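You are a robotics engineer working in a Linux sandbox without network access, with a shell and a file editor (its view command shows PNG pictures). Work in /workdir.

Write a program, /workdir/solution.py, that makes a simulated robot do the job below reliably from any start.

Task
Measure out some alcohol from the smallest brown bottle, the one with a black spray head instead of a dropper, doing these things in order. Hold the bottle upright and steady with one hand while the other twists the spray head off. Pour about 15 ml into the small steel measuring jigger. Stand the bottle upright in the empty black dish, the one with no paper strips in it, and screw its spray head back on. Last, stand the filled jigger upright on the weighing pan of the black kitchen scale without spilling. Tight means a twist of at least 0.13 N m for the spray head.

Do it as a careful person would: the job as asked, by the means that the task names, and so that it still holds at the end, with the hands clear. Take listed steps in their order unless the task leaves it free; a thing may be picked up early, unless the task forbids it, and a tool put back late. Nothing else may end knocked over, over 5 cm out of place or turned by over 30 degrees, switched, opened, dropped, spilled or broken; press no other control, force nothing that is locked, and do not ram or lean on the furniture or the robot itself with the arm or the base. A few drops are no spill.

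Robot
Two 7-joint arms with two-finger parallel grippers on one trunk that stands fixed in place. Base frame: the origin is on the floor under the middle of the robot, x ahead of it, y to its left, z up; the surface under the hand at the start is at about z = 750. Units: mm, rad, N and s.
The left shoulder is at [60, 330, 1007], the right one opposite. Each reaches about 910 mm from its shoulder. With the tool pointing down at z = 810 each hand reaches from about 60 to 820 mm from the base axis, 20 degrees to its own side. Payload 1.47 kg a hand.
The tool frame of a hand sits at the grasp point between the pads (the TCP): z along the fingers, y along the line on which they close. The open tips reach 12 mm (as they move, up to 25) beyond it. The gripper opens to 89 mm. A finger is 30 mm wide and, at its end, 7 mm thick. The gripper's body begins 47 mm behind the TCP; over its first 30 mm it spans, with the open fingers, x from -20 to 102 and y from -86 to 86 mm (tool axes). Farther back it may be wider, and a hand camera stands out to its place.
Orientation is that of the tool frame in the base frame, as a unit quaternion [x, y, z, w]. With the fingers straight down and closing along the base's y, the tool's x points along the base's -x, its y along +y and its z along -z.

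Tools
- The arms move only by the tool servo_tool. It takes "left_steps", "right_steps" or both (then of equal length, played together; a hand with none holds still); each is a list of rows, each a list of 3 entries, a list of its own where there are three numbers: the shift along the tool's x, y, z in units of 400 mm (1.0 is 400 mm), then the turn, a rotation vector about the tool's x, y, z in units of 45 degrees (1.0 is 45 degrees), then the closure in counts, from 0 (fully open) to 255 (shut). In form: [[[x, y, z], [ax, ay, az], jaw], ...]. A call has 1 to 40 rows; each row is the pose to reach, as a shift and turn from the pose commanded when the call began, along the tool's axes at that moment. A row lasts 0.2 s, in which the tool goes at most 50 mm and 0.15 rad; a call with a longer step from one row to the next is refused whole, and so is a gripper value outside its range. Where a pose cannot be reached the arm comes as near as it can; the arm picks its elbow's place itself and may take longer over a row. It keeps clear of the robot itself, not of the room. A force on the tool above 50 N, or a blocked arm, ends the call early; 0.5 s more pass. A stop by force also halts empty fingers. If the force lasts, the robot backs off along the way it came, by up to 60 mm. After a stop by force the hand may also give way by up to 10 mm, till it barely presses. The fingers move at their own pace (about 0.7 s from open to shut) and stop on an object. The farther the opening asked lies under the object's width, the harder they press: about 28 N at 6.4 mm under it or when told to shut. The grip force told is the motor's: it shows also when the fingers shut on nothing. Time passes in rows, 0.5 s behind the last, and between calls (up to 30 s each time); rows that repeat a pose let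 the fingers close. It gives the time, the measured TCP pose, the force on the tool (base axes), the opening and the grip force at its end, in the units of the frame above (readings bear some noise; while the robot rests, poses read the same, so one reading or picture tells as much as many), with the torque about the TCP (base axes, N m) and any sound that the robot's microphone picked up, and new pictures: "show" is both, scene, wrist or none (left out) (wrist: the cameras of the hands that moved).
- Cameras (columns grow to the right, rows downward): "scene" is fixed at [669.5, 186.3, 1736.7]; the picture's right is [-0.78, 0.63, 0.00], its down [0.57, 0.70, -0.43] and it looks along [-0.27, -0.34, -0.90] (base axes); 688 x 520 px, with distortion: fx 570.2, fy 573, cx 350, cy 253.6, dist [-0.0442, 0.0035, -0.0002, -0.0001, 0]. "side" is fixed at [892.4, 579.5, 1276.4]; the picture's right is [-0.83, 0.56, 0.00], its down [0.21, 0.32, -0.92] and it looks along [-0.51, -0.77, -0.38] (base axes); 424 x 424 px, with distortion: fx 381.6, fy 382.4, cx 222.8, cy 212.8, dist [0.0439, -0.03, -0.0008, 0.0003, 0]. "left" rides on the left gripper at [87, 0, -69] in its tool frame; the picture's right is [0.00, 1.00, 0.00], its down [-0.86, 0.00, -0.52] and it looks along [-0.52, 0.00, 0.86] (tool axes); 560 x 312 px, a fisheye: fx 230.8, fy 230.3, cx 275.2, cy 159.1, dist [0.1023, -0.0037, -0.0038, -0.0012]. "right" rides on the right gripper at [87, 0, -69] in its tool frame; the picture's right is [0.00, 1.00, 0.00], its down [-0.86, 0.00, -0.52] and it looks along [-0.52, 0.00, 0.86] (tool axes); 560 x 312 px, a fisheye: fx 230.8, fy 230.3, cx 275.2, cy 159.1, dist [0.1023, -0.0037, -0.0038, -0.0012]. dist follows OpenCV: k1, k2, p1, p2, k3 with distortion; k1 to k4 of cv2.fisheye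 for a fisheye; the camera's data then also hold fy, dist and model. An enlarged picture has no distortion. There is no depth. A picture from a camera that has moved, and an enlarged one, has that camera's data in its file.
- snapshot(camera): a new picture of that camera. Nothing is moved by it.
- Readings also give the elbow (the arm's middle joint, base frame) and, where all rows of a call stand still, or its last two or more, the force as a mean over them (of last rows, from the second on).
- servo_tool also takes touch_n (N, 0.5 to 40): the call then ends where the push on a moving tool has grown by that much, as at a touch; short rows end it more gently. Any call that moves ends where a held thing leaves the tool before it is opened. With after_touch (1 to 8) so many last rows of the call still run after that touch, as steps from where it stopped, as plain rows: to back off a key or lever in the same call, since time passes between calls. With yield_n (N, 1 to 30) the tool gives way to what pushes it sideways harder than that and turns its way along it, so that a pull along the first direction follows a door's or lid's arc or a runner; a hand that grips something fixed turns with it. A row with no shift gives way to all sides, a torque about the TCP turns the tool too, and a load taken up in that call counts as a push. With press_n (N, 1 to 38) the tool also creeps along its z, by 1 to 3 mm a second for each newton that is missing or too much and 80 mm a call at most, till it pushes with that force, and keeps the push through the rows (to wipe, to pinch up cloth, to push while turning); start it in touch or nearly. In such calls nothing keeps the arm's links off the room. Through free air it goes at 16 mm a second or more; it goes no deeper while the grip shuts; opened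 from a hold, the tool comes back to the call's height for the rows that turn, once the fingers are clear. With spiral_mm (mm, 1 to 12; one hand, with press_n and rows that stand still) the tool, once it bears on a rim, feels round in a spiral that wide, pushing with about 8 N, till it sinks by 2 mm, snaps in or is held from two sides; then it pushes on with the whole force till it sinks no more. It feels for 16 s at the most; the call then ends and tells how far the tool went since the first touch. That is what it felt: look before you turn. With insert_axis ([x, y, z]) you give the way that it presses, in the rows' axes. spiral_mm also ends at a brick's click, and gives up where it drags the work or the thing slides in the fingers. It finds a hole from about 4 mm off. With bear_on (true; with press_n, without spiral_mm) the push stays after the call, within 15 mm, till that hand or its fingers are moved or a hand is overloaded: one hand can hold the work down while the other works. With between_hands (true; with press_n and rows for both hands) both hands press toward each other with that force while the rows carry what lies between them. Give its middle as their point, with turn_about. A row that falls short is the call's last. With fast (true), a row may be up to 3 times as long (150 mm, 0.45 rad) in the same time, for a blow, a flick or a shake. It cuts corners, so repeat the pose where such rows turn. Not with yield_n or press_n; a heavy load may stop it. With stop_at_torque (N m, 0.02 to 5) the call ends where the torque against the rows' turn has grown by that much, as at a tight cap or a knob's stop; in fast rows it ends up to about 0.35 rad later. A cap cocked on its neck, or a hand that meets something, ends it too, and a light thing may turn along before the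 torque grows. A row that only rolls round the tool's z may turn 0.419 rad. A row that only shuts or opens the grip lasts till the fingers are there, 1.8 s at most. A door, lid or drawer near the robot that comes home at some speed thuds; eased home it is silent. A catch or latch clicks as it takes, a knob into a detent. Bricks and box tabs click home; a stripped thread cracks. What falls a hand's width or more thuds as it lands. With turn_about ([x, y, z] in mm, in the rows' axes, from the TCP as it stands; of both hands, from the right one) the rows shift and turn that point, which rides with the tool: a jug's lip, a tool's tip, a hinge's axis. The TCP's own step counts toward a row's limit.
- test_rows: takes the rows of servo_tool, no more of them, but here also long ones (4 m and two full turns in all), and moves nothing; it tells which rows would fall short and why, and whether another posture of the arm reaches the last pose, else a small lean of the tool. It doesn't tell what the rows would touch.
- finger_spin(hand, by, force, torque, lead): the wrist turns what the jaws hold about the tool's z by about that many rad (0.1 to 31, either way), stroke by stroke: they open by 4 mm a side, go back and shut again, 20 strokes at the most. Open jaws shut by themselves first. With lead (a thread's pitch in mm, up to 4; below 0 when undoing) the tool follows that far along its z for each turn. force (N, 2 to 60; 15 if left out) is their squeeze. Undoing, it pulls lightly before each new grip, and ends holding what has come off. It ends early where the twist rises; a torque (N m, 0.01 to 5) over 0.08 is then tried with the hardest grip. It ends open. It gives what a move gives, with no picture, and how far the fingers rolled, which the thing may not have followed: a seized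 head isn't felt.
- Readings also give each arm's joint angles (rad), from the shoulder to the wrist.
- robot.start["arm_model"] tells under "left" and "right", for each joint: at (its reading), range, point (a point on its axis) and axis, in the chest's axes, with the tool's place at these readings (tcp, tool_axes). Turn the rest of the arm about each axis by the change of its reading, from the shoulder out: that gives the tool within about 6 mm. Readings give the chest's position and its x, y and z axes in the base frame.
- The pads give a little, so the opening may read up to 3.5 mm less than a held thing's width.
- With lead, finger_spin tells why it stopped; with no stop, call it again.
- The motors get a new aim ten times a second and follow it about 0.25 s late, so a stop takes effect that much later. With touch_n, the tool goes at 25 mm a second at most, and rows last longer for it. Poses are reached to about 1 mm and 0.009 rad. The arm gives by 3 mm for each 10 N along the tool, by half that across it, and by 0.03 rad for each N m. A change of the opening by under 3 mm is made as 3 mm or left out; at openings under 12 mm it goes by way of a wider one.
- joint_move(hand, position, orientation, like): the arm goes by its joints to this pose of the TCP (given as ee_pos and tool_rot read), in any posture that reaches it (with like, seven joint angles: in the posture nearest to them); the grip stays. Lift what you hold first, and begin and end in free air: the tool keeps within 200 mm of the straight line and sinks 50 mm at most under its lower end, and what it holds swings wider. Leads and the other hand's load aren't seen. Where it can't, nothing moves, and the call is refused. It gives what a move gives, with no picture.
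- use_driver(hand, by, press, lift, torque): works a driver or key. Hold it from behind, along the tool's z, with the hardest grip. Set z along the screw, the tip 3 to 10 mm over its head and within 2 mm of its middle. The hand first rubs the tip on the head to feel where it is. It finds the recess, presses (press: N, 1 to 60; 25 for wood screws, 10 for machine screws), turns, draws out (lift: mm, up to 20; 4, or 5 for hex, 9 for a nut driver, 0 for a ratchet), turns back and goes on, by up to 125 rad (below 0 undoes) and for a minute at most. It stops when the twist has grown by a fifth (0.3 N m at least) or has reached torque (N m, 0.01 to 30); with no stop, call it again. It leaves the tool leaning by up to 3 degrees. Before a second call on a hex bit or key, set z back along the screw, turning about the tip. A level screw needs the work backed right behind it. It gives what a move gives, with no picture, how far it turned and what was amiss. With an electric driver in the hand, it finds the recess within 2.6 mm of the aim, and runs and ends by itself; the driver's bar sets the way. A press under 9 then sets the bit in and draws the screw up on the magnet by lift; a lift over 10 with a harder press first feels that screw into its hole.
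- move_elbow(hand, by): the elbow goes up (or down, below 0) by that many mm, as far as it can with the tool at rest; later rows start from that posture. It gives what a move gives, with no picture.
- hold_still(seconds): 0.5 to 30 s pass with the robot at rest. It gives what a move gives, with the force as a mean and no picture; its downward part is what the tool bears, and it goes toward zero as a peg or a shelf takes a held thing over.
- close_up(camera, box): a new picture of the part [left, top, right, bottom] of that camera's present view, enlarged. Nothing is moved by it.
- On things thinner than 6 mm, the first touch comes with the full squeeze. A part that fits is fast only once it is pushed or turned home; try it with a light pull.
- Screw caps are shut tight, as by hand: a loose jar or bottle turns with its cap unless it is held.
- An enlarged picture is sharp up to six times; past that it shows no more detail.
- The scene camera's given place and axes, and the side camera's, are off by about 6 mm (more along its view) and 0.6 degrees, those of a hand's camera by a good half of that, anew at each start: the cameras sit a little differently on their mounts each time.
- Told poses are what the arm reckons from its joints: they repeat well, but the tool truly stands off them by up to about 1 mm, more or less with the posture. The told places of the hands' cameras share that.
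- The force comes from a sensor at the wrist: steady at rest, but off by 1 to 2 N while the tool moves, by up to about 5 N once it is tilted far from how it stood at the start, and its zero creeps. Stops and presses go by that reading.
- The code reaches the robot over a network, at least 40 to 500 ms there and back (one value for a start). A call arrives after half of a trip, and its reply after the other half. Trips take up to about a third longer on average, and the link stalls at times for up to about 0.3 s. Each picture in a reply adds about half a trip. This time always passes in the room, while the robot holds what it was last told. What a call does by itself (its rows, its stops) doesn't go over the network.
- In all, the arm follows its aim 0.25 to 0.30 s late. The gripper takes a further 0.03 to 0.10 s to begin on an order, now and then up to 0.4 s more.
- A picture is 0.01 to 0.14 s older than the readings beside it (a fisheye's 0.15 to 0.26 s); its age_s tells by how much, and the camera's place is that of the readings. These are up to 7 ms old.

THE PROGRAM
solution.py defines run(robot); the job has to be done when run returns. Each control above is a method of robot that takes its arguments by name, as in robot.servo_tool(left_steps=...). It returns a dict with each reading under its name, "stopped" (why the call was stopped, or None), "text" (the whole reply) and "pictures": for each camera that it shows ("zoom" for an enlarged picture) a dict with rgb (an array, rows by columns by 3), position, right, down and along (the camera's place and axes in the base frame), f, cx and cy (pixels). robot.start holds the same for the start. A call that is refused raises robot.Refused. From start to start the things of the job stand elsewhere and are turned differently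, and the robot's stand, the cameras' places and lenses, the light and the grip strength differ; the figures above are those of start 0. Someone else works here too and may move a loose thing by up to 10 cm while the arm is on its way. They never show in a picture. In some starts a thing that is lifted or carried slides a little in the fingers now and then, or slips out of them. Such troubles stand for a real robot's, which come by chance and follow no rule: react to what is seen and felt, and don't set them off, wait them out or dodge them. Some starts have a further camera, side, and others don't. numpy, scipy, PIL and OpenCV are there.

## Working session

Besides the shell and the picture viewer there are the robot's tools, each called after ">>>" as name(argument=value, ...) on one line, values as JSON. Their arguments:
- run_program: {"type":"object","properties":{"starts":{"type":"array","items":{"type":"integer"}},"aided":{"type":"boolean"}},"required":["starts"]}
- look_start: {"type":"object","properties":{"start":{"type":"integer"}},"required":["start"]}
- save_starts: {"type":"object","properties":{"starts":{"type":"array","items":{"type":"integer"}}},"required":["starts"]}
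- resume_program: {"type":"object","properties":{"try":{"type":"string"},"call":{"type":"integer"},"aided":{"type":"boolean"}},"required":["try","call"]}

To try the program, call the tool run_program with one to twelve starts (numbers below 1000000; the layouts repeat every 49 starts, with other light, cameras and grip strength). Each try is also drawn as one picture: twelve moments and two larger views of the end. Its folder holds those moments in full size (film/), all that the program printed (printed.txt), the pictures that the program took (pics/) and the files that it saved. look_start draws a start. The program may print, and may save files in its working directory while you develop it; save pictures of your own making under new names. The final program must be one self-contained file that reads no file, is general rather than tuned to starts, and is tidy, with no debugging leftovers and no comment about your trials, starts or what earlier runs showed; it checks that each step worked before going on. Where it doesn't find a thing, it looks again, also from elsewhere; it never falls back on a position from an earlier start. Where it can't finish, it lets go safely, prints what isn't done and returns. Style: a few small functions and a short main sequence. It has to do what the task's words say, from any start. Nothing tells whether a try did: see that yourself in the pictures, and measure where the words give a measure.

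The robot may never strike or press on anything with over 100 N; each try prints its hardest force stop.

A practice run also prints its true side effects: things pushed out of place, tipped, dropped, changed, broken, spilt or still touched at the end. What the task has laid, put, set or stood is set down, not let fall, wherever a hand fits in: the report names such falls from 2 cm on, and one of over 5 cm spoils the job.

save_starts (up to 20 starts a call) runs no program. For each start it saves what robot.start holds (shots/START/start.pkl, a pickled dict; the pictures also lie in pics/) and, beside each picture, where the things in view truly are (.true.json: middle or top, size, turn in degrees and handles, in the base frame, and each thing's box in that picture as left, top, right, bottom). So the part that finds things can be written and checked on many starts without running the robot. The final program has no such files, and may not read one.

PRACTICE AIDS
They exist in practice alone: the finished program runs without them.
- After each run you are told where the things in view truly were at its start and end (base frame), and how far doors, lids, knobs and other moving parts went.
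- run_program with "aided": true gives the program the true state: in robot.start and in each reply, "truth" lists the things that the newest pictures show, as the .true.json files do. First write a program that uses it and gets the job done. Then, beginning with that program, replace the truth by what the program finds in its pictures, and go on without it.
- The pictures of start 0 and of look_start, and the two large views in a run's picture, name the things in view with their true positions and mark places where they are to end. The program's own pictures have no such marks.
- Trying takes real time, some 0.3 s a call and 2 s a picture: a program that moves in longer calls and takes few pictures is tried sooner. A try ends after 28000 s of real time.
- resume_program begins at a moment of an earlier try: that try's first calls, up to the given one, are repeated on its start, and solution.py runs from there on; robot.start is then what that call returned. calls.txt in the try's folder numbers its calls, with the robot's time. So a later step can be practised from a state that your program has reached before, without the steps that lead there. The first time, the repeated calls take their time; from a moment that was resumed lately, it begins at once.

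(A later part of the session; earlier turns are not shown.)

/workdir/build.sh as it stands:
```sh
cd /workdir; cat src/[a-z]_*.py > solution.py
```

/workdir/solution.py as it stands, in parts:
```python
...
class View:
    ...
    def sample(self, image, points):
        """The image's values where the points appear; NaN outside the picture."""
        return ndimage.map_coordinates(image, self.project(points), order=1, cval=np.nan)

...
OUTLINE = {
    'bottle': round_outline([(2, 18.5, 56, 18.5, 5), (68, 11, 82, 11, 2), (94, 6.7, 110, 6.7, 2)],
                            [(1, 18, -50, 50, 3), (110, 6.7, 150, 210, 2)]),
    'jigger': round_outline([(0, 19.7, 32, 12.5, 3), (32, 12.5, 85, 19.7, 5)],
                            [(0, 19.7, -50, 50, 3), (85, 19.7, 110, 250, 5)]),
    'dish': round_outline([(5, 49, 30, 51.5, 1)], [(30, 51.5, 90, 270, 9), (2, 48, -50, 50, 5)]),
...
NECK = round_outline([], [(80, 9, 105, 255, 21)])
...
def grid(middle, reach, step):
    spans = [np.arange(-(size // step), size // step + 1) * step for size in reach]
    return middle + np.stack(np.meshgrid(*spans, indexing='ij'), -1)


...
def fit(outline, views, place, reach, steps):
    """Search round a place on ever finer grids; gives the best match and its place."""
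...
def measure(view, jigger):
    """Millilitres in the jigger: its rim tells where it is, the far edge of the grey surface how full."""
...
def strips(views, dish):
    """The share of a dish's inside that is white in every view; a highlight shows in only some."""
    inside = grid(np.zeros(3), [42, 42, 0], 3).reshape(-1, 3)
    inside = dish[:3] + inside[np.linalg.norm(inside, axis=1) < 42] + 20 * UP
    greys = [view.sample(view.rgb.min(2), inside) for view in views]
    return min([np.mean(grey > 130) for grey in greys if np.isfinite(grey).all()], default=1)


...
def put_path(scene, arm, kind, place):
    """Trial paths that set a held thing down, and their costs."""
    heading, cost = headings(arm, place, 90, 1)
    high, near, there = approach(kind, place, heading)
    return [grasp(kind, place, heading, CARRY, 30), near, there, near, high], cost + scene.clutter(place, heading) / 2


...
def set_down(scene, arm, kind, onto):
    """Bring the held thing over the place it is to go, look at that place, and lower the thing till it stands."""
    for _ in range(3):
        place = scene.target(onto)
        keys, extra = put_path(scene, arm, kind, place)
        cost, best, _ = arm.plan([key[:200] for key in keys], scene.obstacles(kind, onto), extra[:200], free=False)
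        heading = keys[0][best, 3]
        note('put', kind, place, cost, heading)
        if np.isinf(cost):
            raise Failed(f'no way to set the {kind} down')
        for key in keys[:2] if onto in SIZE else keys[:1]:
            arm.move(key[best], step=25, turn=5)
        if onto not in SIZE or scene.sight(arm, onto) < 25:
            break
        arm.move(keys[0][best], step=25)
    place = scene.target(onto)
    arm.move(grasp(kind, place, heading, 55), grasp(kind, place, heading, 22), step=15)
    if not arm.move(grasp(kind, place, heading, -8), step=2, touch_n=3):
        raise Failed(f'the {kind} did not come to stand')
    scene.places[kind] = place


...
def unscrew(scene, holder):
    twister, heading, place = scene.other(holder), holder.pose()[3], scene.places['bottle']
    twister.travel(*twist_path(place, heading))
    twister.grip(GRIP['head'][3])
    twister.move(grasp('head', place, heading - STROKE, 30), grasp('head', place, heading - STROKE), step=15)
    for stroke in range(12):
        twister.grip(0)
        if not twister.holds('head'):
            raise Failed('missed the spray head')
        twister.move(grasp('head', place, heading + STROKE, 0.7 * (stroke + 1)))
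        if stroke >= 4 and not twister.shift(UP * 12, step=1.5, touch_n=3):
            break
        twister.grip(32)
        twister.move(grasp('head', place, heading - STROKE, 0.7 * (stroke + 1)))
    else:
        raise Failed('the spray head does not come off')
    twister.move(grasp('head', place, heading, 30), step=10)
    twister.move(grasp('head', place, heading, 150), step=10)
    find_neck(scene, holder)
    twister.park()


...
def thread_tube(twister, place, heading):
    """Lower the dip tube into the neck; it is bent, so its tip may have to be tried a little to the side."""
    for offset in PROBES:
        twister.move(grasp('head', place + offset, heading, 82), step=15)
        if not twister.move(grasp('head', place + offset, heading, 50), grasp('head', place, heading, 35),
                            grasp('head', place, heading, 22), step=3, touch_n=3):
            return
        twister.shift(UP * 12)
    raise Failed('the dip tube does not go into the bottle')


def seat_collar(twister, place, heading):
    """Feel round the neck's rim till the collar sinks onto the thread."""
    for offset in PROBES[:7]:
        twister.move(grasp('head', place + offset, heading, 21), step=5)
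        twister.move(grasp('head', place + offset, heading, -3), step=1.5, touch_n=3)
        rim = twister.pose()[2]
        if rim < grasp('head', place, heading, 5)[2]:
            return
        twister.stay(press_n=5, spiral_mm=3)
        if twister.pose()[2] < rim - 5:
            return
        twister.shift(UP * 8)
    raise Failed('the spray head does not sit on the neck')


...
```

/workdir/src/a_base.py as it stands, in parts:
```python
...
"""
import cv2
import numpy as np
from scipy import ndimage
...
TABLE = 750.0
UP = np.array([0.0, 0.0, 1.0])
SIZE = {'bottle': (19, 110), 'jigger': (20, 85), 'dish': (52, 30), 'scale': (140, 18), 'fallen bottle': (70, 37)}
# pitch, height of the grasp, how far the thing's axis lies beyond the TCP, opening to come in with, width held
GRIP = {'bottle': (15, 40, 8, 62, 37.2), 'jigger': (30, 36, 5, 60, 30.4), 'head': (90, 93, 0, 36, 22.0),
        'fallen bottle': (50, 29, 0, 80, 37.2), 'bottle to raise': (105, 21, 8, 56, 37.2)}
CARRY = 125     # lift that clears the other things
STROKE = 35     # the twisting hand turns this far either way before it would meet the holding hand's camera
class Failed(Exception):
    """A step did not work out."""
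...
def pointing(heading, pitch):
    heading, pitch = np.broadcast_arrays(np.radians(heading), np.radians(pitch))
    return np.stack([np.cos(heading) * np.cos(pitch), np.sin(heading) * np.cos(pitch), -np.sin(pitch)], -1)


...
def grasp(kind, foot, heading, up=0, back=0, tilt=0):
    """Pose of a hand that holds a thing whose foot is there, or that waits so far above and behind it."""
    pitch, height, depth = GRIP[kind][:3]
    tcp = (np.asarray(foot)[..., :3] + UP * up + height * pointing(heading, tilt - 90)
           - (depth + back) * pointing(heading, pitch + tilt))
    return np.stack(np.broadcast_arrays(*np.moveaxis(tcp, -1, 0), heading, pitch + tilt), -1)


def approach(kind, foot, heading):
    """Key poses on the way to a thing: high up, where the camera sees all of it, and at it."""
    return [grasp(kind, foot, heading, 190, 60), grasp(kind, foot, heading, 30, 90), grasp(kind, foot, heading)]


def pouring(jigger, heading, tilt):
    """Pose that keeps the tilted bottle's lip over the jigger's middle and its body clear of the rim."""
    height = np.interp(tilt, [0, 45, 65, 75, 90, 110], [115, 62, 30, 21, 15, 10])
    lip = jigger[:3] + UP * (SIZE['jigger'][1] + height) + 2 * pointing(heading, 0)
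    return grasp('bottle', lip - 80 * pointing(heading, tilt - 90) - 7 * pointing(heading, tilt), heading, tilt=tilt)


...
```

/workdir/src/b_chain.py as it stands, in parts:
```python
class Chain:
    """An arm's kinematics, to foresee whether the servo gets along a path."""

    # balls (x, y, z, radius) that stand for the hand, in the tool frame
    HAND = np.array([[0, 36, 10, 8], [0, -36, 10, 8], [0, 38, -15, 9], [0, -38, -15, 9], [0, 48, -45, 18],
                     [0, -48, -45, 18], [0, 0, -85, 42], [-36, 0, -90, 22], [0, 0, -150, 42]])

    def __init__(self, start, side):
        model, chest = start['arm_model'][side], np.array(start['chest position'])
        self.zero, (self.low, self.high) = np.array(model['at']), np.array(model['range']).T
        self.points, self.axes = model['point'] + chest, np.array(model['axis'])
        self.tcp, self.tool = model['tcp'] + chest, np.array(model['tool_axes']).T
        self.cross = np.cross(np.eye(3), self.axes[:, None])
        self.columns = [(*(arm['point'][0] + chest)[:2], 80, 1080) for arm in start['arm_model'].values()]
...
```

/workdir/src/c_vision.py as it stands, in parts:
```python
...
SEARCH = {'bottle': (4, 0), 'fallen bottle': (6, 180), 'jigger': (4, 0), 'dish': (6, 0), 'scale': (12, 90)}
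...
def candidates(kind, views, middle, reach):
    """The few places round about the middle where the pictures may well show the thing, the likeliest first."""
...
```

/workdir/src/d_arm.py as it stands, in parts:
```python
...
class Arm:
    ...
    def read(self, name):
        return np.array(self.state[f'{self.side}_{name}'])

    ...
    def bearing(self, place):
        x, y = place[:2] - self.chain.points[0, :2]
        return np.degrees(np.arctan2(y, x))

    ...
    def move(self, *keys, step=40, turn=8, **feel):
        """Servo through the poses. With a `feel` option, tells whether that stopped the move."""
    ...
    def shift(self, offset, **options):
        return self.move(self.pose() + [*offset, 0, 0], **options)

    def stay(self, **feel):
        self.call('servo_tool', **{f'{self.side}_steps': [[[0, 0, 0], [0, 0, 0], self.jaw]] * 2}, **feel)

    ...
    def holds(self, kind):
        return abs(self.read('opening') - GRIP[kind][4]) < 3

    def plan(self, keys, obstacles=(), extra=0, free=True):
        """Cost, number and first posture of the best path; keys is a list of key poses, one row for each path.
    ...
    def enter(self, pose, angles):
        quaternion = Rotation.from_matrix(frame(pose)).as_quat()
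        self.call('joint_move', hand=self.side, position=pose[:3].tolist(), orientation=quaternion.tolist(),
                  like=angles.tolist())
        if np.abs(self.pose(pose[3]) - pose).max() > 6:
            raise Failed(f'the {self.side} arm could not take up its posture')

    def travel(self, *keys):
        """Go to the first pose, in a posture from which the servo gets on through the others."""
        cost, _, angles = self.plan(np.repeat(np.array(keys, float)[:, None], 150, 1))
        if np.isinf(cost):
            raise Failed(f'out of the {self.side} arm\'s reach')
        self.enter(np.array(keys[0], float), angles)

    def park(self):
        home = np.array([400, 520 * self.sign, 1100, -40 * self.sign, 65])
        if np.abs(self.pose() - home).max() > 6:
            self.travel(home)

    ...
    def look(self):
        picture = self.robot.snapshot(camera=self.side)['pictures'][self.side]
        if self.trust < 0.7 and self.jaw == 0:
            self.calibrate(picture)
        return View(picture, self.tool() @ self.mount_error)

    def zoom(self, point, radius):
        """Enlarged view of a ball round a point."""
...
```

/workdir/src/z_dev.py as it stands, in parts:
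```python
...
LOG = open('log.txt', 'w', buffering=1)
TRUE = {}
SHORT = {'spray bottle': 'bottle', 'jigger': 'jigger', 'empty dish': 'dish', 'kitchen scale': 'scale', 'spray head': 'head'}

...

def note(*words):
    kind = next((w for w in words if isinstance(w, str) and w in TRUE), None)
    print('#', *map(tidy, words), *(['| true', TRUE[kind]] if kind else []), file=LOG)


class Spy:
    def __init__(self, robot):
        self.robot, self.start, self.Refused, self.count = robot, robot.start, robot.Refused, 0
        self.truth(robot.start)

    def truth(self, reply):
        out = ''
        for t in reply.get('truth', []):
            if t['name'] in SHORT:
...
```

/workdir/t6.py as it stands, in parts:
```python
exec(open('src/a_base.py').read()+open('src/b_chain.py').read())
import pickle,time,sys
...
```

```bash
cd /workdir; cat lg.py exp.sh src/y_exp.txt ev.py vis.py mont.py; ls runs | tail -12; ls runs/029_start0 runs/029_start0/pics; cat shots/0/pics/000_scene.true.json | head -c 2500
```

```text
import sys,re,glob
d=sorted(glob.glob('/workdir/runs/%03d_*'%int(sys.argv[1].split('_')[0])+(('t'+sys.argv[1].split('_')[1]) if '_' in sys.argv[1] else '')))[0]
a,b=(int(sys.argv[2]),int(sys.argv[3])) if len(sys.argv)>3 else (0,9999)
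n=0
for l in open(d+'/log.txt'):
    if l[0]!='#': n=int(l.split()[0])
    if not a<=n<=b: continue
    l=l.rstrip()
    if 'None' in l[:12] and '[' not in l: continue
    if 'q' not in sys.argv: l=re.sub(r' q \[.*?\]','',l)
    l=re.sub(r'stopped in row \d+ \(\w+ hand\): (.{0,22})[^\[]*?(  |$)',r'STOP \1 ',l)
    print(re.sub(r' +',' ',l).replace('[ ','[').replace(', ',',').replace('servo ',''))
cd /workdir; cat src/[a-y]_*.py src/y_exp.txt body.py src/z_dev.py > solution.py
def resumed(robot):
    import pickle
    old = pickle.load(open('/workdir/shots/%d/start.pkl' % START, 'rb'))
    now, robot.start = robot.start, old
    scene = Scene(robot)
    for a in scene.arms:
        a.state = now; a.jaw = 255 if a.read('gripper_force') > 5 else float(np.clip(255 * (1 - a.read('opening') / 88.8), 0, 255))
    for k, v in TRUE.items():
        if k in SIZE: scene.places[k] = np.array([v[0], v[1], v[2], 0.])
    return scene
"""offline access to the pictures of runs: sights(dirs), surveys(dirs)"""
import glob,pickle,re,os
exec(''.join(open(f).read() for f in sorted(glob.glob('/workdir/src/[a-f]_*.py'))))
def note(*a): pass
np.set_printoptions(precision=2,suppress=True,linewidth=200)
from vis import load,truth,NAMES
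class R: pass
_sc={}
def scene_of(d):
    s=int(d.rstrip('/').split('start')[1])
    if s not in _sc:
        r=R(); r.start=pickle.load(open(f'/workdir/shots/{s}/start.pkl','rb')); _sc[s]=Scene(r)
    return s,_sc[s]
def view_of(sc,f,side=None):
    p=load(f); a=sc.arms['right' in os.path.basename(f)]; v=View(p)
    return View(p,v.axes.T@a.mount[1]@a.mount_error)
def surveys(dirs):
    for d in dirs:
        s,sc=scene_of(d)
        yield d,s,sc,[view_of(sc,f) for f in [f for f in sorted(glob.glob(d+'/pics/*t.png')) if '/000' not in f][:4]]
def sights(dirs):
    for d in dirs:
        s,sc=scene_of(d); fs=[f for f in sorted(glob.glob(d+'/pics/*.png')) if '/000' not in f]
        pairs=[(a,b) for a,b in zip(fs,fs[1:]) if a.endswith('t.png') and 'zoom' in b and int(b[-12:-9])-int(os.path.basename(a)[:3])==1]
        L=[l for l in open(d+'/log.txt') if l.startswith('# sight')]
        for (a,b),l in zip(pairs,L):
            kind=re.match(r'# sight ([a-z ]+?) [-\d]',l).group(1); t=np.array(eval(l.split('| true')[1]),float) if '| true' in l else None
            v=view_of(sc,a); yield d,a,kind,t,v,View(load(b),v.eye-np.array(v.picture['position']))
import numpy as np, cv2, json, glob, time, sys
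from scipy.ndimage import map_coordinates, maximum_filter
np.set_printoptions(precision=2,suppress=True,linewidth=170)
TABLE=750.; UP=np.array([0,0,1.])
def load(f):
    p={k:(np.array(v) if isinstance(v,list) else v) for k,v in json.load(open(f[:-4]+'.json')).items()}
    p['rgb']=cv2.imread(f)[:,:,::-1].copy(); return p
def project(view, points):
    axes=np.array([view['right'],view['down'],view['along']])
    x,y,z=np.moveaxis((points-view['position'])@axes.T,-1,0)
    r=np.hypot(x,y)+1e-9; a=np.minimum(np.arctan2(r,z),1.5)
    k=(a*np.polyval([*view['dist'][::-1],1],a*a) if view.get('model')=='fisheye' else np.tan(a))/r
    return view['cx']+view['f']*k*x, view['cy']+view.get('fy',view['f'])*k*y
def sample(view,image,points):
    u,v=project(view,points)
    return map_coordinates(image,[v,u],order=1,cval=np.nan)
def lathe(profile,rims):
    """profile: (z,r) rows; rims: (z,r,from,to) arcs, degrees from the side facing the camera"""
    rows=[(z0+(z1-z0)*t,r0+(r1-r0)*t,(r1-r0)/(z1-z0)) for z0,r0,z1,r1,n in profile for t in (np.arange(n)+.5)/n]
    z,r,slope=np.array(rows).T
    rz,rr,ra=np.array([(z,r,np.radians(a)) for z,r,a0,a1,n in rims for a in np.linspace(a0,a1,n)]).T
    def outline(at,eye):
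        d=eye-at[:,None,:3]; az=np.arctan2(d[...,1],d[...,0])
        side=np.arccos(np.clip((r+slope*(d[...,2]-z))/np.hypot(d[...,0],d[...,1]),-1,1))
        a=np.hstack([az+side,az-side,az+ra])
        out=np.stack([np.cos(a),np.sin(a),0*a],-1)
        pts=at[:,None,:3]+out*np.r_[r,r,rr][:,None]+UP*np.r_[z,z,rz][:,None]
        return pts,out-UP*np.r_[slope,slope,0*rz][:,None]
    return outline
def slab(at,eye):
    t=np.linspace(-.8,.8,5); o=np.ones(5)
    p=np.r_[110*(o+0j)+85j*t,-110*o+85j*t,110*t+85j*o,110*t-85j*o]; n=np.repeat([1,-1,1j,-1j],5)
    w=np.exp(1j*np.radians(at[:,3:4])); p,n=p*w,n*w
    pts=at[:,None,:3]+np.stack([p.real,p.imag,0*p.real],-1); n=np.stack([n.real,n.imag,0*n.real],-1)
    pts[...,2]+=np.where(((eye-pts)*n).sum(-1)>0,4,18)
    return pts,n
SHAPES=dict(
 bottle=lathe([(2,18.5,56,18.5,5),(68,11,82,11,2),(94,6.7,110,6.7,2)],[(1,18,-50,50,3),(110,6.7,150,210,2)]),
 jigger=lathe([(0,19.7,32,12.5,3),(32,12.5,85,19.7,5)],[(0,19.7,-50,50,3),(85,19.7,110,250,5)]),
 dish=lathe([(5,49,30,51.5,1)],[(30,51.5,90,270,9),(2,48,-50,50,5)]),
 scale=slab)
def tone(view,blur):
    g=view['rgb'].astype(np.float32).mean(2)
    return np.log(cv2.GaussianBlur(g,(0,0),max(blur,0.5))+20)
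def match(shape,views,at,gap):
    total=count=0
    for v in views:
        pts,n=shape(at,v['position'])
        ray=pts-v['position']; dist=np.linalg.norm(ray,axis=-1,keepdims=True); ray/=dist
        n=n/np.linalg.norm(n,axis=-1,keepdims=True)
        n=n*gap/np.sqrt(np.maximum(1-(n*ray).sum(-1,keepdims=True)**2,0.1))
        im=tone(v,0.4*gap*v['f']/np.median(dist))
        c=np.tanh((sample(v,im,pts+n)-sample(v,im,pts-n))/0.6)
        total=total+np.nansum(c,1); count=count+np.isfinite(c).sum(1)
    return total/np.maximum(count,1.0*c.shape[1])
def grid(centre,reach,step):
    return centre+np.stack(np.meshgrid(*[np.arange(-(r//step),r//step+1)*step for r in reach],indexing='ij'),-1)
def truth(s,name):
    import pickle
    for f in glob.glob(f'/workdir/shots/{s%49}/pics/*.true.json'):
        j=json.load(open(f)); j=j if isinstance(j,list) else j['things']
        for t in j:
            if t['name']==name: return np.array(t['centre'])
NAMES=dict(bottle='spray bottle',jigger='jigger',dish='empty dish',scale='kitchen scale')
if __name__=='__main__':
  for d in sys.argv[1:]:
    s=int(d.split('start')[1]); views=[load(f) for f in sorted(glob.glob(d+'/pics/*t.png')) if '/000' not in f][:4]
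    for k,step in (('bottle',4),('jigger',4),('dish',6),('scale',15)):
        t=time.time()
        G=grid([600,0,TABLE,0],[400,550,0,90*(k=='scale')],step)
        S=match(SHAPES[k],views,G.reshape(-1,4),step*.8).reshape(G.shape[:-1])
        pk=(S==maximum_filter(S,int(60/step)+3)); o=np.argsort(-S[pk])[:4]
        print(s,k,truth(s,NAMES[k])[:2],*[(G[pk][i][:2].astype(int).tolist(),round(S[pk][i],2).item()) for i in o],round(time.time()-t,1))
import sys, cv2, numpy as np
out=sys.argv[1]; cols=int(sys.argv[2]); w=int(sys.argv[3]); fs=sys.argv[4:]
ims=[]
for f in fs:
    im=cv2.imread(f)
    im=cv2.resize(im,(w,int(im.shape[0]*w/im.shape[1])),interpolation=cv2.INTER_AREA if w<im.shape[1] else cv2.INTER_CUBIC)
    cv2.putText(im,'/'.join(f.replace('pics/','').split('/')[-2:])[:-4],(4,14),0,0.45,(0,255,0),1)
    ims.append(im)
h=max(i.shape[0] for i in ims)
ims=[np.pad(i,((0,h-i.shape[0]),(0,0),(0,0))) for i in ims]
while len(ims)%cols: ims.append(ims[0]*0)
cv2.imwrite(out,np.vstack([np.hstack(ims[i:i+cols]) for i in range(0,len(ims),cols)]))
023_start0
024_start0
025_start0
026_start0
027_start0
028_start0
029_start0
029_start1
029_start2
029_start3
029_start4
029_start5
runs/029_start0:
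calls.txt
film
film.png
log.txt
pics
printed.txt
solution.py

runs/029_start0/pics:
000_left.json
000_left.png
000_right.json
000_right.png
000_scene.json
000_scene.png
000_side.json
000_side.png
002_left.json
002_left.png
005_left.json
005_left.png
007_right.json
007_right.png
010_right.json
010_right.png
015_right.json
015_right.png
016_zoom.json
016_zoom.png
031_right.json
031_right.png
032_zoom.json
032_zoom.png
037_right.json
037_right.png
038_zoom.json
038_zoom.png
051_right.json
051_right.png
052_zoom.json
052_zoom.png
057_right.json
057_right.png
058_zoom.json
058_zoom.png
063_right.json
063_right.png
064_zoom.json
064_zoom.png
069_right.json
069_right.png
070_zoom.json
070_zoom.png
{"time_s": 0.0, "things": [{"name": "spray bottle", "centre": [725.0, -194.0, 790.0], "size": [38.0, 38.0, 80.0], "yaw": -50.0, "tilt": 0, "foot_top_z": [750.0, 830.0], "box": [165, 333, 196, 364]}, {"name": "jigger", "centre": [768.0, -117.0, 793.0], "size": [40.0, 40.0, 85.0], "yaw": 130.0, "tilt": 0, "foot_top_z": [750.0, 835.0], "box": [161, 380, 199, 416]}, {"name": "empty dish", "centre": [425.0, -166.0, 765.0], "size": [103.0, 103.0, 30.0], "yaw": -12.0, "tilt": 0, "foot_top_z": [750.0, 780.0], "box": [299, 234, 358, 291]}, {"name": "kitchen scale pan", "top": [388.0, 80.0, 768.0], "size": [146.0, 140.0], "yaw": -90.0}, {"name": "kitchen scale", "centre": [370.0, 80.0, 759.0], "size": [170.0, 220.0, 18.0], "yaw": -90.0, "tilt": 0, "foot_top_z": [750.0, 768.0], "box": [366, 279, 515, 422]}, {"name": "kitchen scale tare button", "centre": [284.0, 25.0, 769.0], "handles": [[284.0, 25.0, 771.0]], "moves": "slides", "axis": [0.0, 0.0, -1.0], "now": -0.0, "shut_open": [0.0, 2.0], "box": [451, 289, 461, 299]}, {"name": "spray button", "centre": [725.0, -194.0, 854.0], "moves": "slides",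 "axis": [0.0, 0.0, -1.0], "now": -0.0, "shut_open": [0.0, 4.0], "box": [163, 330, 175, 342]}]}
```

View /workdir/start0/pics/000_scene.png

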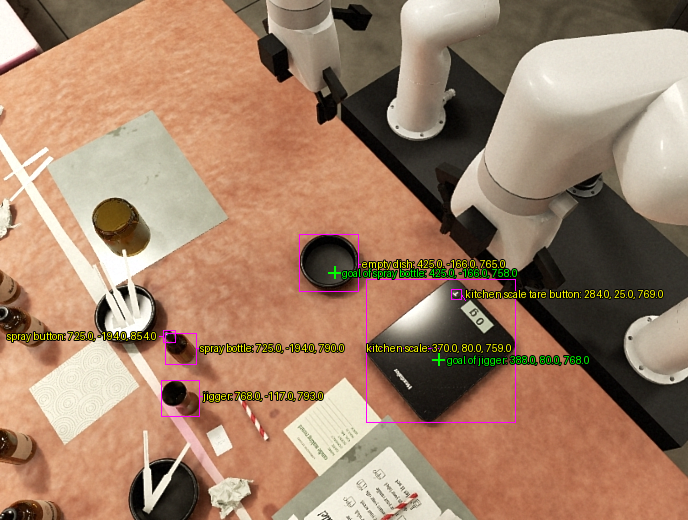

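```bash
cd /workdir; cp -r src src_old29
python - <<'EOF'
import re
a=open('src/a_base.py').read()
old=a[a.index("# pitch, height of the grasp"):a.index("CARRY = 125")]
new='''# the thing held, the hand's pitch, the height of the grasp, how far the thing's axis lies beyond the TCP,
# the opening to come in with and the width held
Grip = namedtuple('Grip', 'thing pitch height depth opening width')
GRIP = {'bottle': Grip('bottle', 15, 40, 8, 62, 37.2), 'jigger': Grip('jigger', 30, 36, 5, 60, 30.4),
        'head': Grip('head', 90, 93, 0, 36, 22.0), 'fallen bottle': Grip('fallen bottle', 50, 29, 0, 80, 37.2),
        'raise': Grip('fallen bottle', 105, 21, 8, 56, 37.2)}
'''
a=a.replace(old,new).replace("import cv2\n","from collections import namedtuple\n\nimport cv2\n")
a=a.replace("pitch, height, depth = GRIP[kind][:3]","_, pitch, height, depth, _, _ = GRIP[kind]")
open('src/a_base.py','w').write(a)
b=open('src/b_chain.py').read()
b=b.replace("[0, 0, -85, 42], [-36, 0, -90, 22], [0, 0, -150, 42]])","[0, 0, -85, 42], [-36, 0, -90, 22], [0, 0, -150, 42], [87, 0, -75, 20]])")
open('src/b_chain.py','w').write(b)
d=open('src/d_arm.py').read()
d=d.replace("GRIP[kind][4]","GRIP[kind].width")
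open('src/d_arm.py','w').write(d)
EOF
cat > src/e_scene.py <<'EOF'
# ---------------------------------------------------------------- the table and what stands on it

class Scene:
    CELL = 10
    CELLS = grid(np.array([600, 0, TABLE]), [400, 600, 0], CELL)[:, :, 0]
    LOOKOUTS = [(450, 190, 1100, 0, 75), (540, 190, 1030, 0, 35), (640, 150, 990, -15, 30), (380, 300, 1050, -40, 55)]

    def __init__(self, robot):
        self.arms = [Arm(robot, 'left'), Arm(robot, 'right')]
        self.places, self.bare = {}, np.zeros(self.CELLS.shape[:2], bool)

    def other(self, arm):
        return self.arms[arm is self.arms[0]]

    def lookouts(self, arms):
        """Take the hands from one lookout to the next, giving what they see from each."""
        for x, y, z, turn, pitch in self.LOOKOUTS:
            for arm in arms:
                arm.travel([x, y * arm.sign, z, turn * arm.sign, pitch])
            views = [arm.look() for arm in arms]
            self.bare |= np.any([self.bare_in(view) for view in views], 0)
            note('lookout', pictures=views)
            yield views

    def spot(self, kind, arms, views, middle=(600, 0, TABLE), reach=(400, 550)):
        """Check the likely places of a thing, each in an enlarged picture; tells whether one is the thing's."""
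        (step, turn), (radius, height) = SEARCH[kind], SIZE[kind]
        for place in candidates(kind, views, middle, reach):
            if kind == 'dish' and len(views) > 1 and strips(views, place) > 0.03:
                continue
            view = min(arms, key=lambda arm: distance(arm.pose(), place)).zoom(place[:3] + UP * height / 2, radius + 45)
            near = [3 * step, 3 * step, 0, min(turn, 2 * step)]
            score, place = fit(OUTLINE[kind], [view], place, near, [step / 2, step / 5])
            note('fine', kind, score, place, pictures=[view])
            if score > 0.37:
                self.places[kind] = place
                return True
        return False

    def survey(self):
        """Find the things of the job and the bare parts of the table."""
        missing = ['bottle', 'jigger', 'dish', 'scale']
        for number, views in enumerate(self.lookouts(self.arms)):
            missing = [kind for kind in missing if not self.spot(kind, self.arms, views)]
            if number and not missing:
                return
        raise Failed(f'cannot find the {missing[0]}')

    def search(self, kind, arms):
        """Find a thing again that is not where it was. The bottle may have fallen over, or not."""
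        last, kinds = self.places.pop(kind), ['bottle', 'fallen bottle'] if 'bottle' in kind else [kind]
        for views in self.lookouts(arms):
            if any(self.spot(kind, arms, views, [*last[:2], TABLE], [250, 250]) for kind in kinds):
                return
        raise Failed(f'cannot find the {kind} again')

    def sight(self, arm, kind):
        """Look for a thing round about its known place; gives how far off it is, infinite if it is not seen."""
        last, view = self.places[kind], arm.look()
        note('look', kind, pictures=[view])
        return distance(self.places[kind], last) if self.spot(kind, [arm], [view], last, [130, 130]) else np.inf

    def bare_in(self, view):
        """Which cells show the table's own colour, taken to be the commonest one."""
        colour = np.log(np.dstack([view.sample(plane, self.CELLS) for plane in cv2.split(view.rgb)]) + 10)
        hue, light = colour - colour.mean(2, keepdims=True), colour.mean(2)
        lit = light > np.nanmedian(light) - 0.6
        return lit & (np.linalg.norm(hue - np.median(hue[lit], 0), axis=2) < 0.17)

    def obstacles(self, but):
        """Upright cylinders (x, y, radius, top) for the known things but one."""
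        found = []
        for kind, place in self.places.items():
            radius, height = SIZE[kind]
            if kind == 'scale':
                ahead, aside = pointing(place[3] + np.array([0, 90]), 0)[:, :2]
                found += [(*place[:2] + a * ahead + b * aside, 48, TABLE + height) for a in (-72, 0, 72) for b in (-47, 47)]
            elif kind != but:
                found.append((*place[:2], radius, place[2] + height))
        return found

    def clutter(self, place, headings):
        """The share of the table that is not bare under a hand that comes in along each heading."""
        back, aside = grid(np.array([-130, 0]), [120, 60], 20).reshape(-1, 2).T[..., None, None]
        under = place[:3] + back * pointing(headings, 0) + aside * pointing(headings + 90, 0)
        cells = np.moveaxis(under - self.CELLS[0, 0], -1, 0)[:2] / self.CELL
        return 1 - ndimage.map_coordinates(self.bare.astype(float), cells, order=0).mean(0)

    def stand(self, onto):
        """Where the foot of a thing goes that is stood in the dish, on the scale's pan or at a given place."""
        if not isinstance(onto, str):
            return onto
        place = self.places[onto]
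        return place + [0, 0, 5, 0] if onto == 'dish' else place + [*(15 * pointing(place[3], 0) + 18 * UP), 0]

    def free_spots(self, kind):
        """Roomy bare places for a thing, in easy reach of both hands; the best comes first."""
        room = self.CELL * ndimage.distance_transform_edt(ndimage.binary_closing(self.bare))
        for x, y, radius, _ in self.obstacles(kind):
            room = np.minimum(room, np.linalg.norm(self.CELLS[..., :2] - [x, y], axis=2) - radius - 25)
        merit = np.minimum(room, 85) - 0.15 * np.linalg.norm(self.CELLS[..., :2] - [500, -50], axis=2)
        for _ in range(6):
            spot = self.CELLS.reshape(-1, 3)[merit.argmax()]
            merit[np.linalg.norm(self.CELLS - spot, axis=2) < 60] = -np.inf
            yield np.r_[spot, 0]


def distance(place, other):
    return np.linalg.norm(place[:2] - other[:2])


EOF
cat > src/f_job.py <<'EOF'
# ---------------------------------------------------------------- taking and setting down

def scatter(middle, spread, seed):
    """Trial headings about a middle one, and a small cost for leaving it."""
    off = np.random.default_rng(seed).uniform(-1, 1, 2000)
    return middle + spread * off, 0.3 * off ** 2


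def put_paths(scene, arm, kind, place):
    """Trial paths that set a held thing down, and their costs."""
    heading, cost = scatter(arm.bearing(place), 90, 1)
    high, near, there = approach(kind, place, heading)
    return [grasp(kind, place, heading, CARRY, 30), near, there, near, high], cost + scene.clutter(place, heading) / 2


def plan_grasp(scene, grip, place, arms, onward):
    """Cost, arm, heading and posture of the grasp that best suits the paths which onward(arm, headings) gives."""
    plans, half_turns = [], np.random.default_rng(2).integers(-2, 3, 2000)
    for arm in arms:
        middle, spread = {'fallen bottle': (place[3] + 180 * half_turns, 35),
                          'raise': (place[3] + 360 * (half_turns // 2), 5)}.get(grip, (arm.bearing(place), 60))
        heading, cost = scatter(middle, spread, 3)
        keys, more = onward(arm, heading)
        cost, best, angles = arm.plan([*approach(grip, place, heading), grasp(grip, place, heading, CARRY), *keys],
                                      scene.obstacles(GRIP[grip].thing), cost + more + scene.clutter(place, heading))
        plans.append((cost, arm, heading[best], angles))
    note('plan', grip, place, [(c, a.side, h) for c, a, h, _ in plans])
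    return min(plans, key=lambda plan: plan[0], default=(np.inf, None, 0, None))


def take(scene, grip, arms, onward):
    """Grasp a thing, looking at it on the way in. Gives the arm that holds it, or None if it has to be tried anew."""
    kind = GRIP[grip].thing
    cost, arm, heading, angles = plan_grasp(scene, grip, scene.places[kind], arms, onward)
    if np.isinf(cost):
        raise Failed(f'cannot reach the {kind}')
    high, near, _ = approach(grip, scene.places[kind], heading)
    scene.other(arm).park()
    arm.enter(high, angles)
    moved = scene.sight(arm, kind)
    if moved < 25:
        arm.move(near)
        moved = scene.sight(arm, kind)
    if moved < 20:
        arm.grip(GRIP[grip].opening)
        arm.move(grasp(grip, scene.places[kind], heading, 20, 60), grasp(grip, scene.places[kind], heading), step=20)
        arm.grip(0)
        if arm.holds(grip):
            return arm
        arm.grip(90)
        arm.move(near, step=20)
    arm.move(high)
    if np.isinf(moved):
        scene.search(kind, scene.arms)


def set_down(scene, arm, kind, onto):
    """Bring the held thing to where it is to go, look at that place, and lower the thing till it stands."""
    for _ in range(3):
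        keys, extra = put_paths(scene, arm, kind, scene.stand(onto))
        cost, best, _ = arm.plan([key[:200] for key in keys], scene.obstacles(kind), extra[:200], free=False)
        note('put', kind, scene.stand(onto), cost, keys[0][best])
        if np.isinf(cost):
            raise Failed(f'no way to set the {kind} down')
        arm.move(keys[0][best], step=25, turn=5)
        if not isinstance(onto, str):
            break
        arm.move(keys[1][best], step=20)
        if not 25 < scene.sight(arm, onto) < np.inf:
            break
        arm.move(keys[0][best], step=20)
    place, heading = scene.stand(onto), keys[0][best, 3]
    arm.move(grasp(kind, place, heading, 55), grasp(kind, place, heading, 22), step=15)
    if not arm.move(grasp(kind, place, heading, -8), step=2, touch_n=3):
        raise Failed(f'the {kind} did not come to stand')
    scene.places[kind] = place


def let_go(scene, arm, kind):
    """Open the hand and draw back; tells whether the thing is then seen where it was put."""
    high, near, _ = approach(kind, scene.places[kind], arm.pose()[3])
    arm.grip(GRIP[kind].opening)
    arm.move(near, step=20)
    arm.grip(90)
    moved = scene.sight(arm, kind)
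    arm.move(high)
    return moved < 20


def recover(scene, arm, kind):
    """Get the hand clear of a thing that has slipped out of it, and find the thing."""
    pose = arm.pose()
    arm.grip(90)
    arm.move(pose + [*(30 * UP - 70 * pointing(*pose[3:])), 0, 0], [*pose[:2], TABLE + 260, *pose[3:]], step=20)
    scene.places[kind] = pose[:4]
    scene.search(kind, scene.arms)


def carry(scene, kind, onto):
    """Take a thing and stand it elsewhere. A toppled bottle is fetched into easy reach and raised on the way."""
    for _ in range(8):
        grip, held, target = kind, kind, onto
        if kind not in scene.places:
            grip = 'raise'
            if np.isinf(plan_grasp(scene, grip, scene.places['fallen bottle'], scene.arms,
                                   lambda arm, _: put_paths(scene, arm, held, target))[0]):
                grip = held = 'fallen bottle'
                target = next(scene.free_spots(held))
        arm = take(scene, grip, scene.arms, lambda arm, _: put_paths(scene, arm, held, scene.stand(target)))
        if not arm:
            continue
        try:
            del scene.places[GRIP[grip].thing]
            arm.shift(UP * CARRY, step=8)
            set_down(scene, arm, held, target)
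        except Slipped:
            recover(scene, arm, held)
            continue
        if not let_go(scene, arm, held):
            scene.search(held, scene.arms)
        elif held == kind:
            return
    raise Failed(f'could not carry the {kind}')


# ---------------------------------------------------------------- the steps of the job

PROBES = [np.array([*(far * pointing(turn, 0)), 0]) for far, count in ((0, 1), (3.5, 6), (7, 9))
          for turn in np.arange(count) * 360 / count]


def twist_path(place, heading):
    return [grasp('head', place, heading + turn, up) for turn, up in ((0, 150), (STROKE, 0), (-STROKE, 0), (0, 150))]


def pouring_plan(scene, bottle):
    """The hands that may hold a bottle standing there, while the other reaches its head, and their onward paths."""
    def twists(arm, place):
        return np.isfinite(arm.plan(twist_path(place, scatter(arm.bearing(place), 180, 4)[0][:200]))[0])

    def onward(arm, heading):
        keys, cost = put_paths(scene, arm, 'bottle', scene.stand('dish'))
        return [*(pouring(scene.places['jigger'], heading, tilt) for tilt in (0, 45, 75, 105, 75, 45, 0)), *keys], cost
    return [scene.other(arm) for arm in scene.arms if twists(arm, bottle) and twists(arm, scene.stand('dish'))], onward


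def lay_out(scene):
    """Bring the jigger and the shut bottle to where both hands can work on them."""
    carry(scene, 'jigger', next(scene.free_spots('jigger')))
    spots = list(scene.free_spots('bottle'))
    costs = [plan_grasp(scene, 'bottle', spot, *pouring_plan(scene, spot))[0] + 0.15 * rank for rank, spot in enumerate(spots)]
    carry(scene, 'bottle', spots[np.argmin(costs)])


def hold_bottle(scene):
    for _ in range(4):
        holder = take(scene, 'bottle', *pouring_plan(scene, scene.places['bottle']))
        if holder:
            return holder
    raise Failed('could not take hold of the bottle')


def unscrew(scene, holder):
    twister, heading, place = scene.other(holder), holder.pose()[3], scene.places['bottle']
    twister.travel(*twist_path(place, heading))
    twister.grip(GRIP['head'].opening)
    twister.move(grasp('head', place, heading - STROKE, 30), grasp('head', place, heading - STROKE), step=15)
    for stroke in range(12):
        twister.grip(0)
        if not twister.holds('head'):
            raise Failed('missed the spray head')
        twister.move(grasp('head', place, heading + STROKE, 0.7 * (stroke + 1)))
        if stroke >= 4 and not twister.shift(UP * 12, step=1.5, touch_n=3):
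            break
        twister.grip(32)
        twister.move(grasp('head', place, heading - STROKE, 0.7 * (stroke + 1)))
    else:
        raise Failed('the spray head does not come off')
    twister.move(grasp('head', place, heading, 30), step=10)
    twister.move(grasp('head', place, heading, 150), step=10)
    find_neck(scene, holder)
    twister.park()


def pour(scene, holder):
    jigger, heading = scene.places['jigger'], holder.pose()[3]
    holder.shift(UP * CARRY, step=15)
    holder.move(pouring(jigger, heading, 0) + [0, 0, 10, 0, 0], step=25)
    holder.move(pouring(jigger, heading, 50) + [0, 0, 25, 0, 0], turn=5)
    scene.sight(holder, 'jigger')
    jigger = scene.places['jigger']
    for tilt in np.arange(59, 112, 1.5):
        holder.move(pouring(jigger, heading, tilt), step=15, turn=2)
        volume = measure(holder.zoom(jigger[:3] + UP * 75, 36), jigger)
        note('pour', tilt, volume)
        if volume > 14:
            break
    holder.move(*(pouring(jigger, heading, back) for back in (tilt - 8, 60, 45)))
    holder.move(pouring(jigger, heading, 0))


def find_neck(scene, holder):
    place = scene.places['bottle']
    view = holder.zoom(place[:3] + UP * 80, 25)
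    score, seen = fit(NECK, [view], place, [10, 10, 0, 0], [1, 0.3])
    note('neck', 'bottle', score, seen, place, pictures=[view])
    return seen if score > 0.4 else place


def thread_tube(twister, place, heading):
    """Lower the dip tube into the neck; it is bent, so its tip may have to be tried a little to the side."""
    for offset in PROBES:
        twister.move(grasp('head', place + offset, heading, 82), step=15)
        if not twister.move(grasp('head', place + offset, heading, 50), grasp('head', place, heading, 35),
                            grasp('head', place, heading, 22), step=3, touch_n=3):
            return
        twister.shift(UP * 12)
    raise Failed('the dip tube does not go into the bottle')


def seat_collar(twister, place, heading):
    """Feel round the neck's rim till the collar sinks onto the thread."""
    for offset in PROBES[:7]:
        twister.move(grasp('head', place + offset, heading, 21), step=5)
        twister.move(grasp('head', place + offset, heading, -3), step=1.5, touch_n=3)
        rim = twister.pose()[2]
        if rim < grasp('head', place, heading, 5)[2]:
            return
        twister.stay(press_n=5, spiral_mm=3)
        if twister.pose()[2] < rim - 5:
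            return
        twister.shift(UP * 8)
    raise Failed('the spray head does not sit on the neck')


def screw_on(scene, holder):
    twister, heading = scene.other(holder), holder.pose()[3]
    holder.grip(46)
    holder.grip(0)
    place = find_neck(scene, holder)
    twister.travel(*twist_path(place, heading))
    thread_tube(twister, place, heading)
    seat_collar(twister, place, heading + STROKE)
    place[:2], turned = twister.pose()[:2], 0
    scene.places['bottle'] = place
    for stroke in range(10):
        tight = twister.move(twister.pose(heading) + [0, 0, -0.5, -2 * STROKE, 0], turn=4, stop_at_torque=0.3)
        turned += heading + STROKE - twister.pose(heading)[3]
        twister.grip(32)
        if tight:
            break
        twister.move(grasp('head', place, heading + STROKE, 1.5))
        twister.grip(0)
    note('turned', turned, tight)
    twister.grip(45)
    twister.shift(UP * 150)
    twister.grip(90)
    twister.park()


def run(robot):
    scene = Scene(robot)
    scene.survey()
    lay_out(scene)
    holder = hold_bottle(scene)
    unscrew(scene, holder)
    pour(scene, holder)
    set_down(scene, holder, 'bottle', 'dish')
    screw_on(scene, holder)
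    note('in dish', let_go(scene, holder, 'bottle'))
    carry(scene, 'jigger', 'scale')
    for arm in scene.arms:
        arm.park()


EOF
python - <<'EOF'
z=open('/workdir/src/z_dev.py').read()
old=z[z.index("def note(*words):"):z.index("class Spy:")]
new='''def note(*words, pictures=()):
    import pickle
    kind = next((w for w in words if isinstance(w, str) and w.replace('fallen ', '') in TRUE), None)
    if pictures:
        SAVED.append(0)
        pickle.dump((words, dict(TRUE), [(v.picture, v.eye - v.picture['position']) for v in pictures]), open(f'view{len(SAVED):03d}.pkl', 'wb'))
    if words[0] not in ('look', 'lookout'):
        print('#', *map(tidy, words), *(['| true', TRUE[kind.replace('fallen ', '')]] if kind else []), *([f'v{len(SAVED)}'] if pictures else []), file=LOG)


'''
z=z.replace(old,new).replace("TRUE = {}\n","TRUE, SAVED = {}, []\n")
open('/workdir/src/z_dev.py','w').write(z)
EOF
sh build.sh; python -c "import solution"; wc solution.py
```

```text
  864  5048 41924 solution.py
```

>>> run_program(starts=[1,0], aided=true)

```text
start 1: the program ran to its end; ended at 202 s after 132 calls; force stops 0; side effects: none; picture: runs/030_start1/film.png
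truly, at the start (base frame, mm): spray bottle middle [775.0, -144.0, 790.0], turned -50.0 degrees; jigger middle [773.0, 98.0, 793.0], turned -90.0 degrees; empty dish middle [465.0, -346.0, 765.0], turned -38.0 degrees; kitchen scale pan top [438.0, 130.0, 768.0], turned -90.0 degrees; kitchen scale tare button middle [334.0, 75.0, 769.0], slid to -0.0 (shut 0.0, open 2.0); kitchen scale middle [420.0, 130.0, 759.0], turned -90.0 degrees
truly, at the end (base frame, mm): spray bottle middle [775.0, -144.0, 790.0], turned -50.0 degrees; jigger middle [500.0, -80.0, 793.0], turned -129.0 degrees; empty dish middle [465.0, -346.0, 765.0], turned -38.0 degrees; kitchen scale pan top [438.0, 130.0, 768.0], turned -90.0 degrees; kitchen scale middle [420.0, 130.0, 759.0], turned -90.0 degrees; kitchen scale tare button middle [334.0, 75.0, 769.0], slid to -0.0 (shut 0.0, open 2.0); record card middle [648.0, 114.0, 751.0], turned -88.0 degrees; spray button middle [775.0, -144.0, 854.0], slid to -0.0 (shut 0.0, open 4.0); paper straw middle [661.0, 279.0, 756.0], turned 177.0 degrees; instruction card middle [685.0, 263.0, 752.0], turned -90.0 degrees; spray head middle [775.0, -144.0, 801.0], turned -50.0 degrees; scent menu middle [690.0, 270.0, 751.0], turned -91.0 degrees; used glove middle [641.0, 398.0, 764.0]; metal sheet middle [683.0, 324.0, 750.0], turned -89.0 degrees
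truly, parts that move: kitchen scale tare button slides from 0 (shut) to 2 (open) mm: -0 at the start, -0 to -0 on the way, -0 at the end; spray button slides from 0 (shut) to 4 (open) mm: -0 at the start, -0 to -0 on the way, -0 at the end
FAILED could not carry the bottle

start 0: the program ran to its end; ended at 386 s after 243 calls; force stops 0; side effects: none; picture: runs/030_start0/film.png
truly, at the start (base frame, mm): spray bottle middle [725.0, -194.0, 790.0], turned -50.0 degrees; jigger middle [768.0, -117.0, 793.0], turned 130.0 degrees; empty dish middle [425.0, -166.0, 765.0], turned -12.0 degrees; kitchen scale pan top [388.0, 80.0, 768.0], turned -90.0 degrees; kitchen scale middle [370.0, 80.0, 759.0], turned -90.0 degrees; kitchen scale tare button middle [284.0, 25.0, 769.0], slid to -0.0 (shut 0.0, open 2.0); spray button middle [725.0, -194.0, 854.0], slid to -0.0 (shut 0.0, open 4.0)
truly, at the end (base frame, mm): spray bottle middle [419.0, -170.0, 795.0], turned -48.0 degrees; jigger middle [383.0, 72.0, 811.0], turned 166.0 degrees; empty dish middle [425.0, -166.0, 765.0], turned -12.0 degrees; kitchen scale pan top [388.0, 80.0, 768.0], turned -90.0 degrees; spray button middle [419.0, -170.0, 859.0], slid to -0.0 (shut 0.0, open 4.0); spray head middle [419.0, -170.0, 806.0], turned 25.0 degrees; used glove middle [591.0, 348.0, 764.0]; kitchen scale middle [370.0, 80.0, 759.0], turned -90.0 degrees; paper straw middle [611.0, 229.0, 756.0], turned 177.0 degrees; scent menu middle [620.0, 347.0, 751.0], turned -88.0 degrees; metal sheet middle [633.0, 274.0, 750.0], turned -89.0 degrees; instruction card middle [635.0, 213.0, 752.0], turned -90.0 degrees; scent menu middle [640.0, 220.0, 751.0], turned -91.0 degrees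; kitchen scale tare button middle [284.0, 25.0, 769.0], slid to -0.0 (shut 0.0, open 2.0); candle jar middle [689.0, -451.0, 798.0], turned -20.0 degrees; record card middle [598.0, 64.0, 751.0], turned -88.0 degrees
truly, parts that move: kitchen scale tare button slides from 0 (shut) to 2 (open) mm: -0 at the start, -0 to -0 on the way, -0 at the end; spray button slides from 0 (shut) to 4 (open) mm: -0 at the start, -0 to -0 on the way, -0 at the end
FAILED cannot find the jigger again
```

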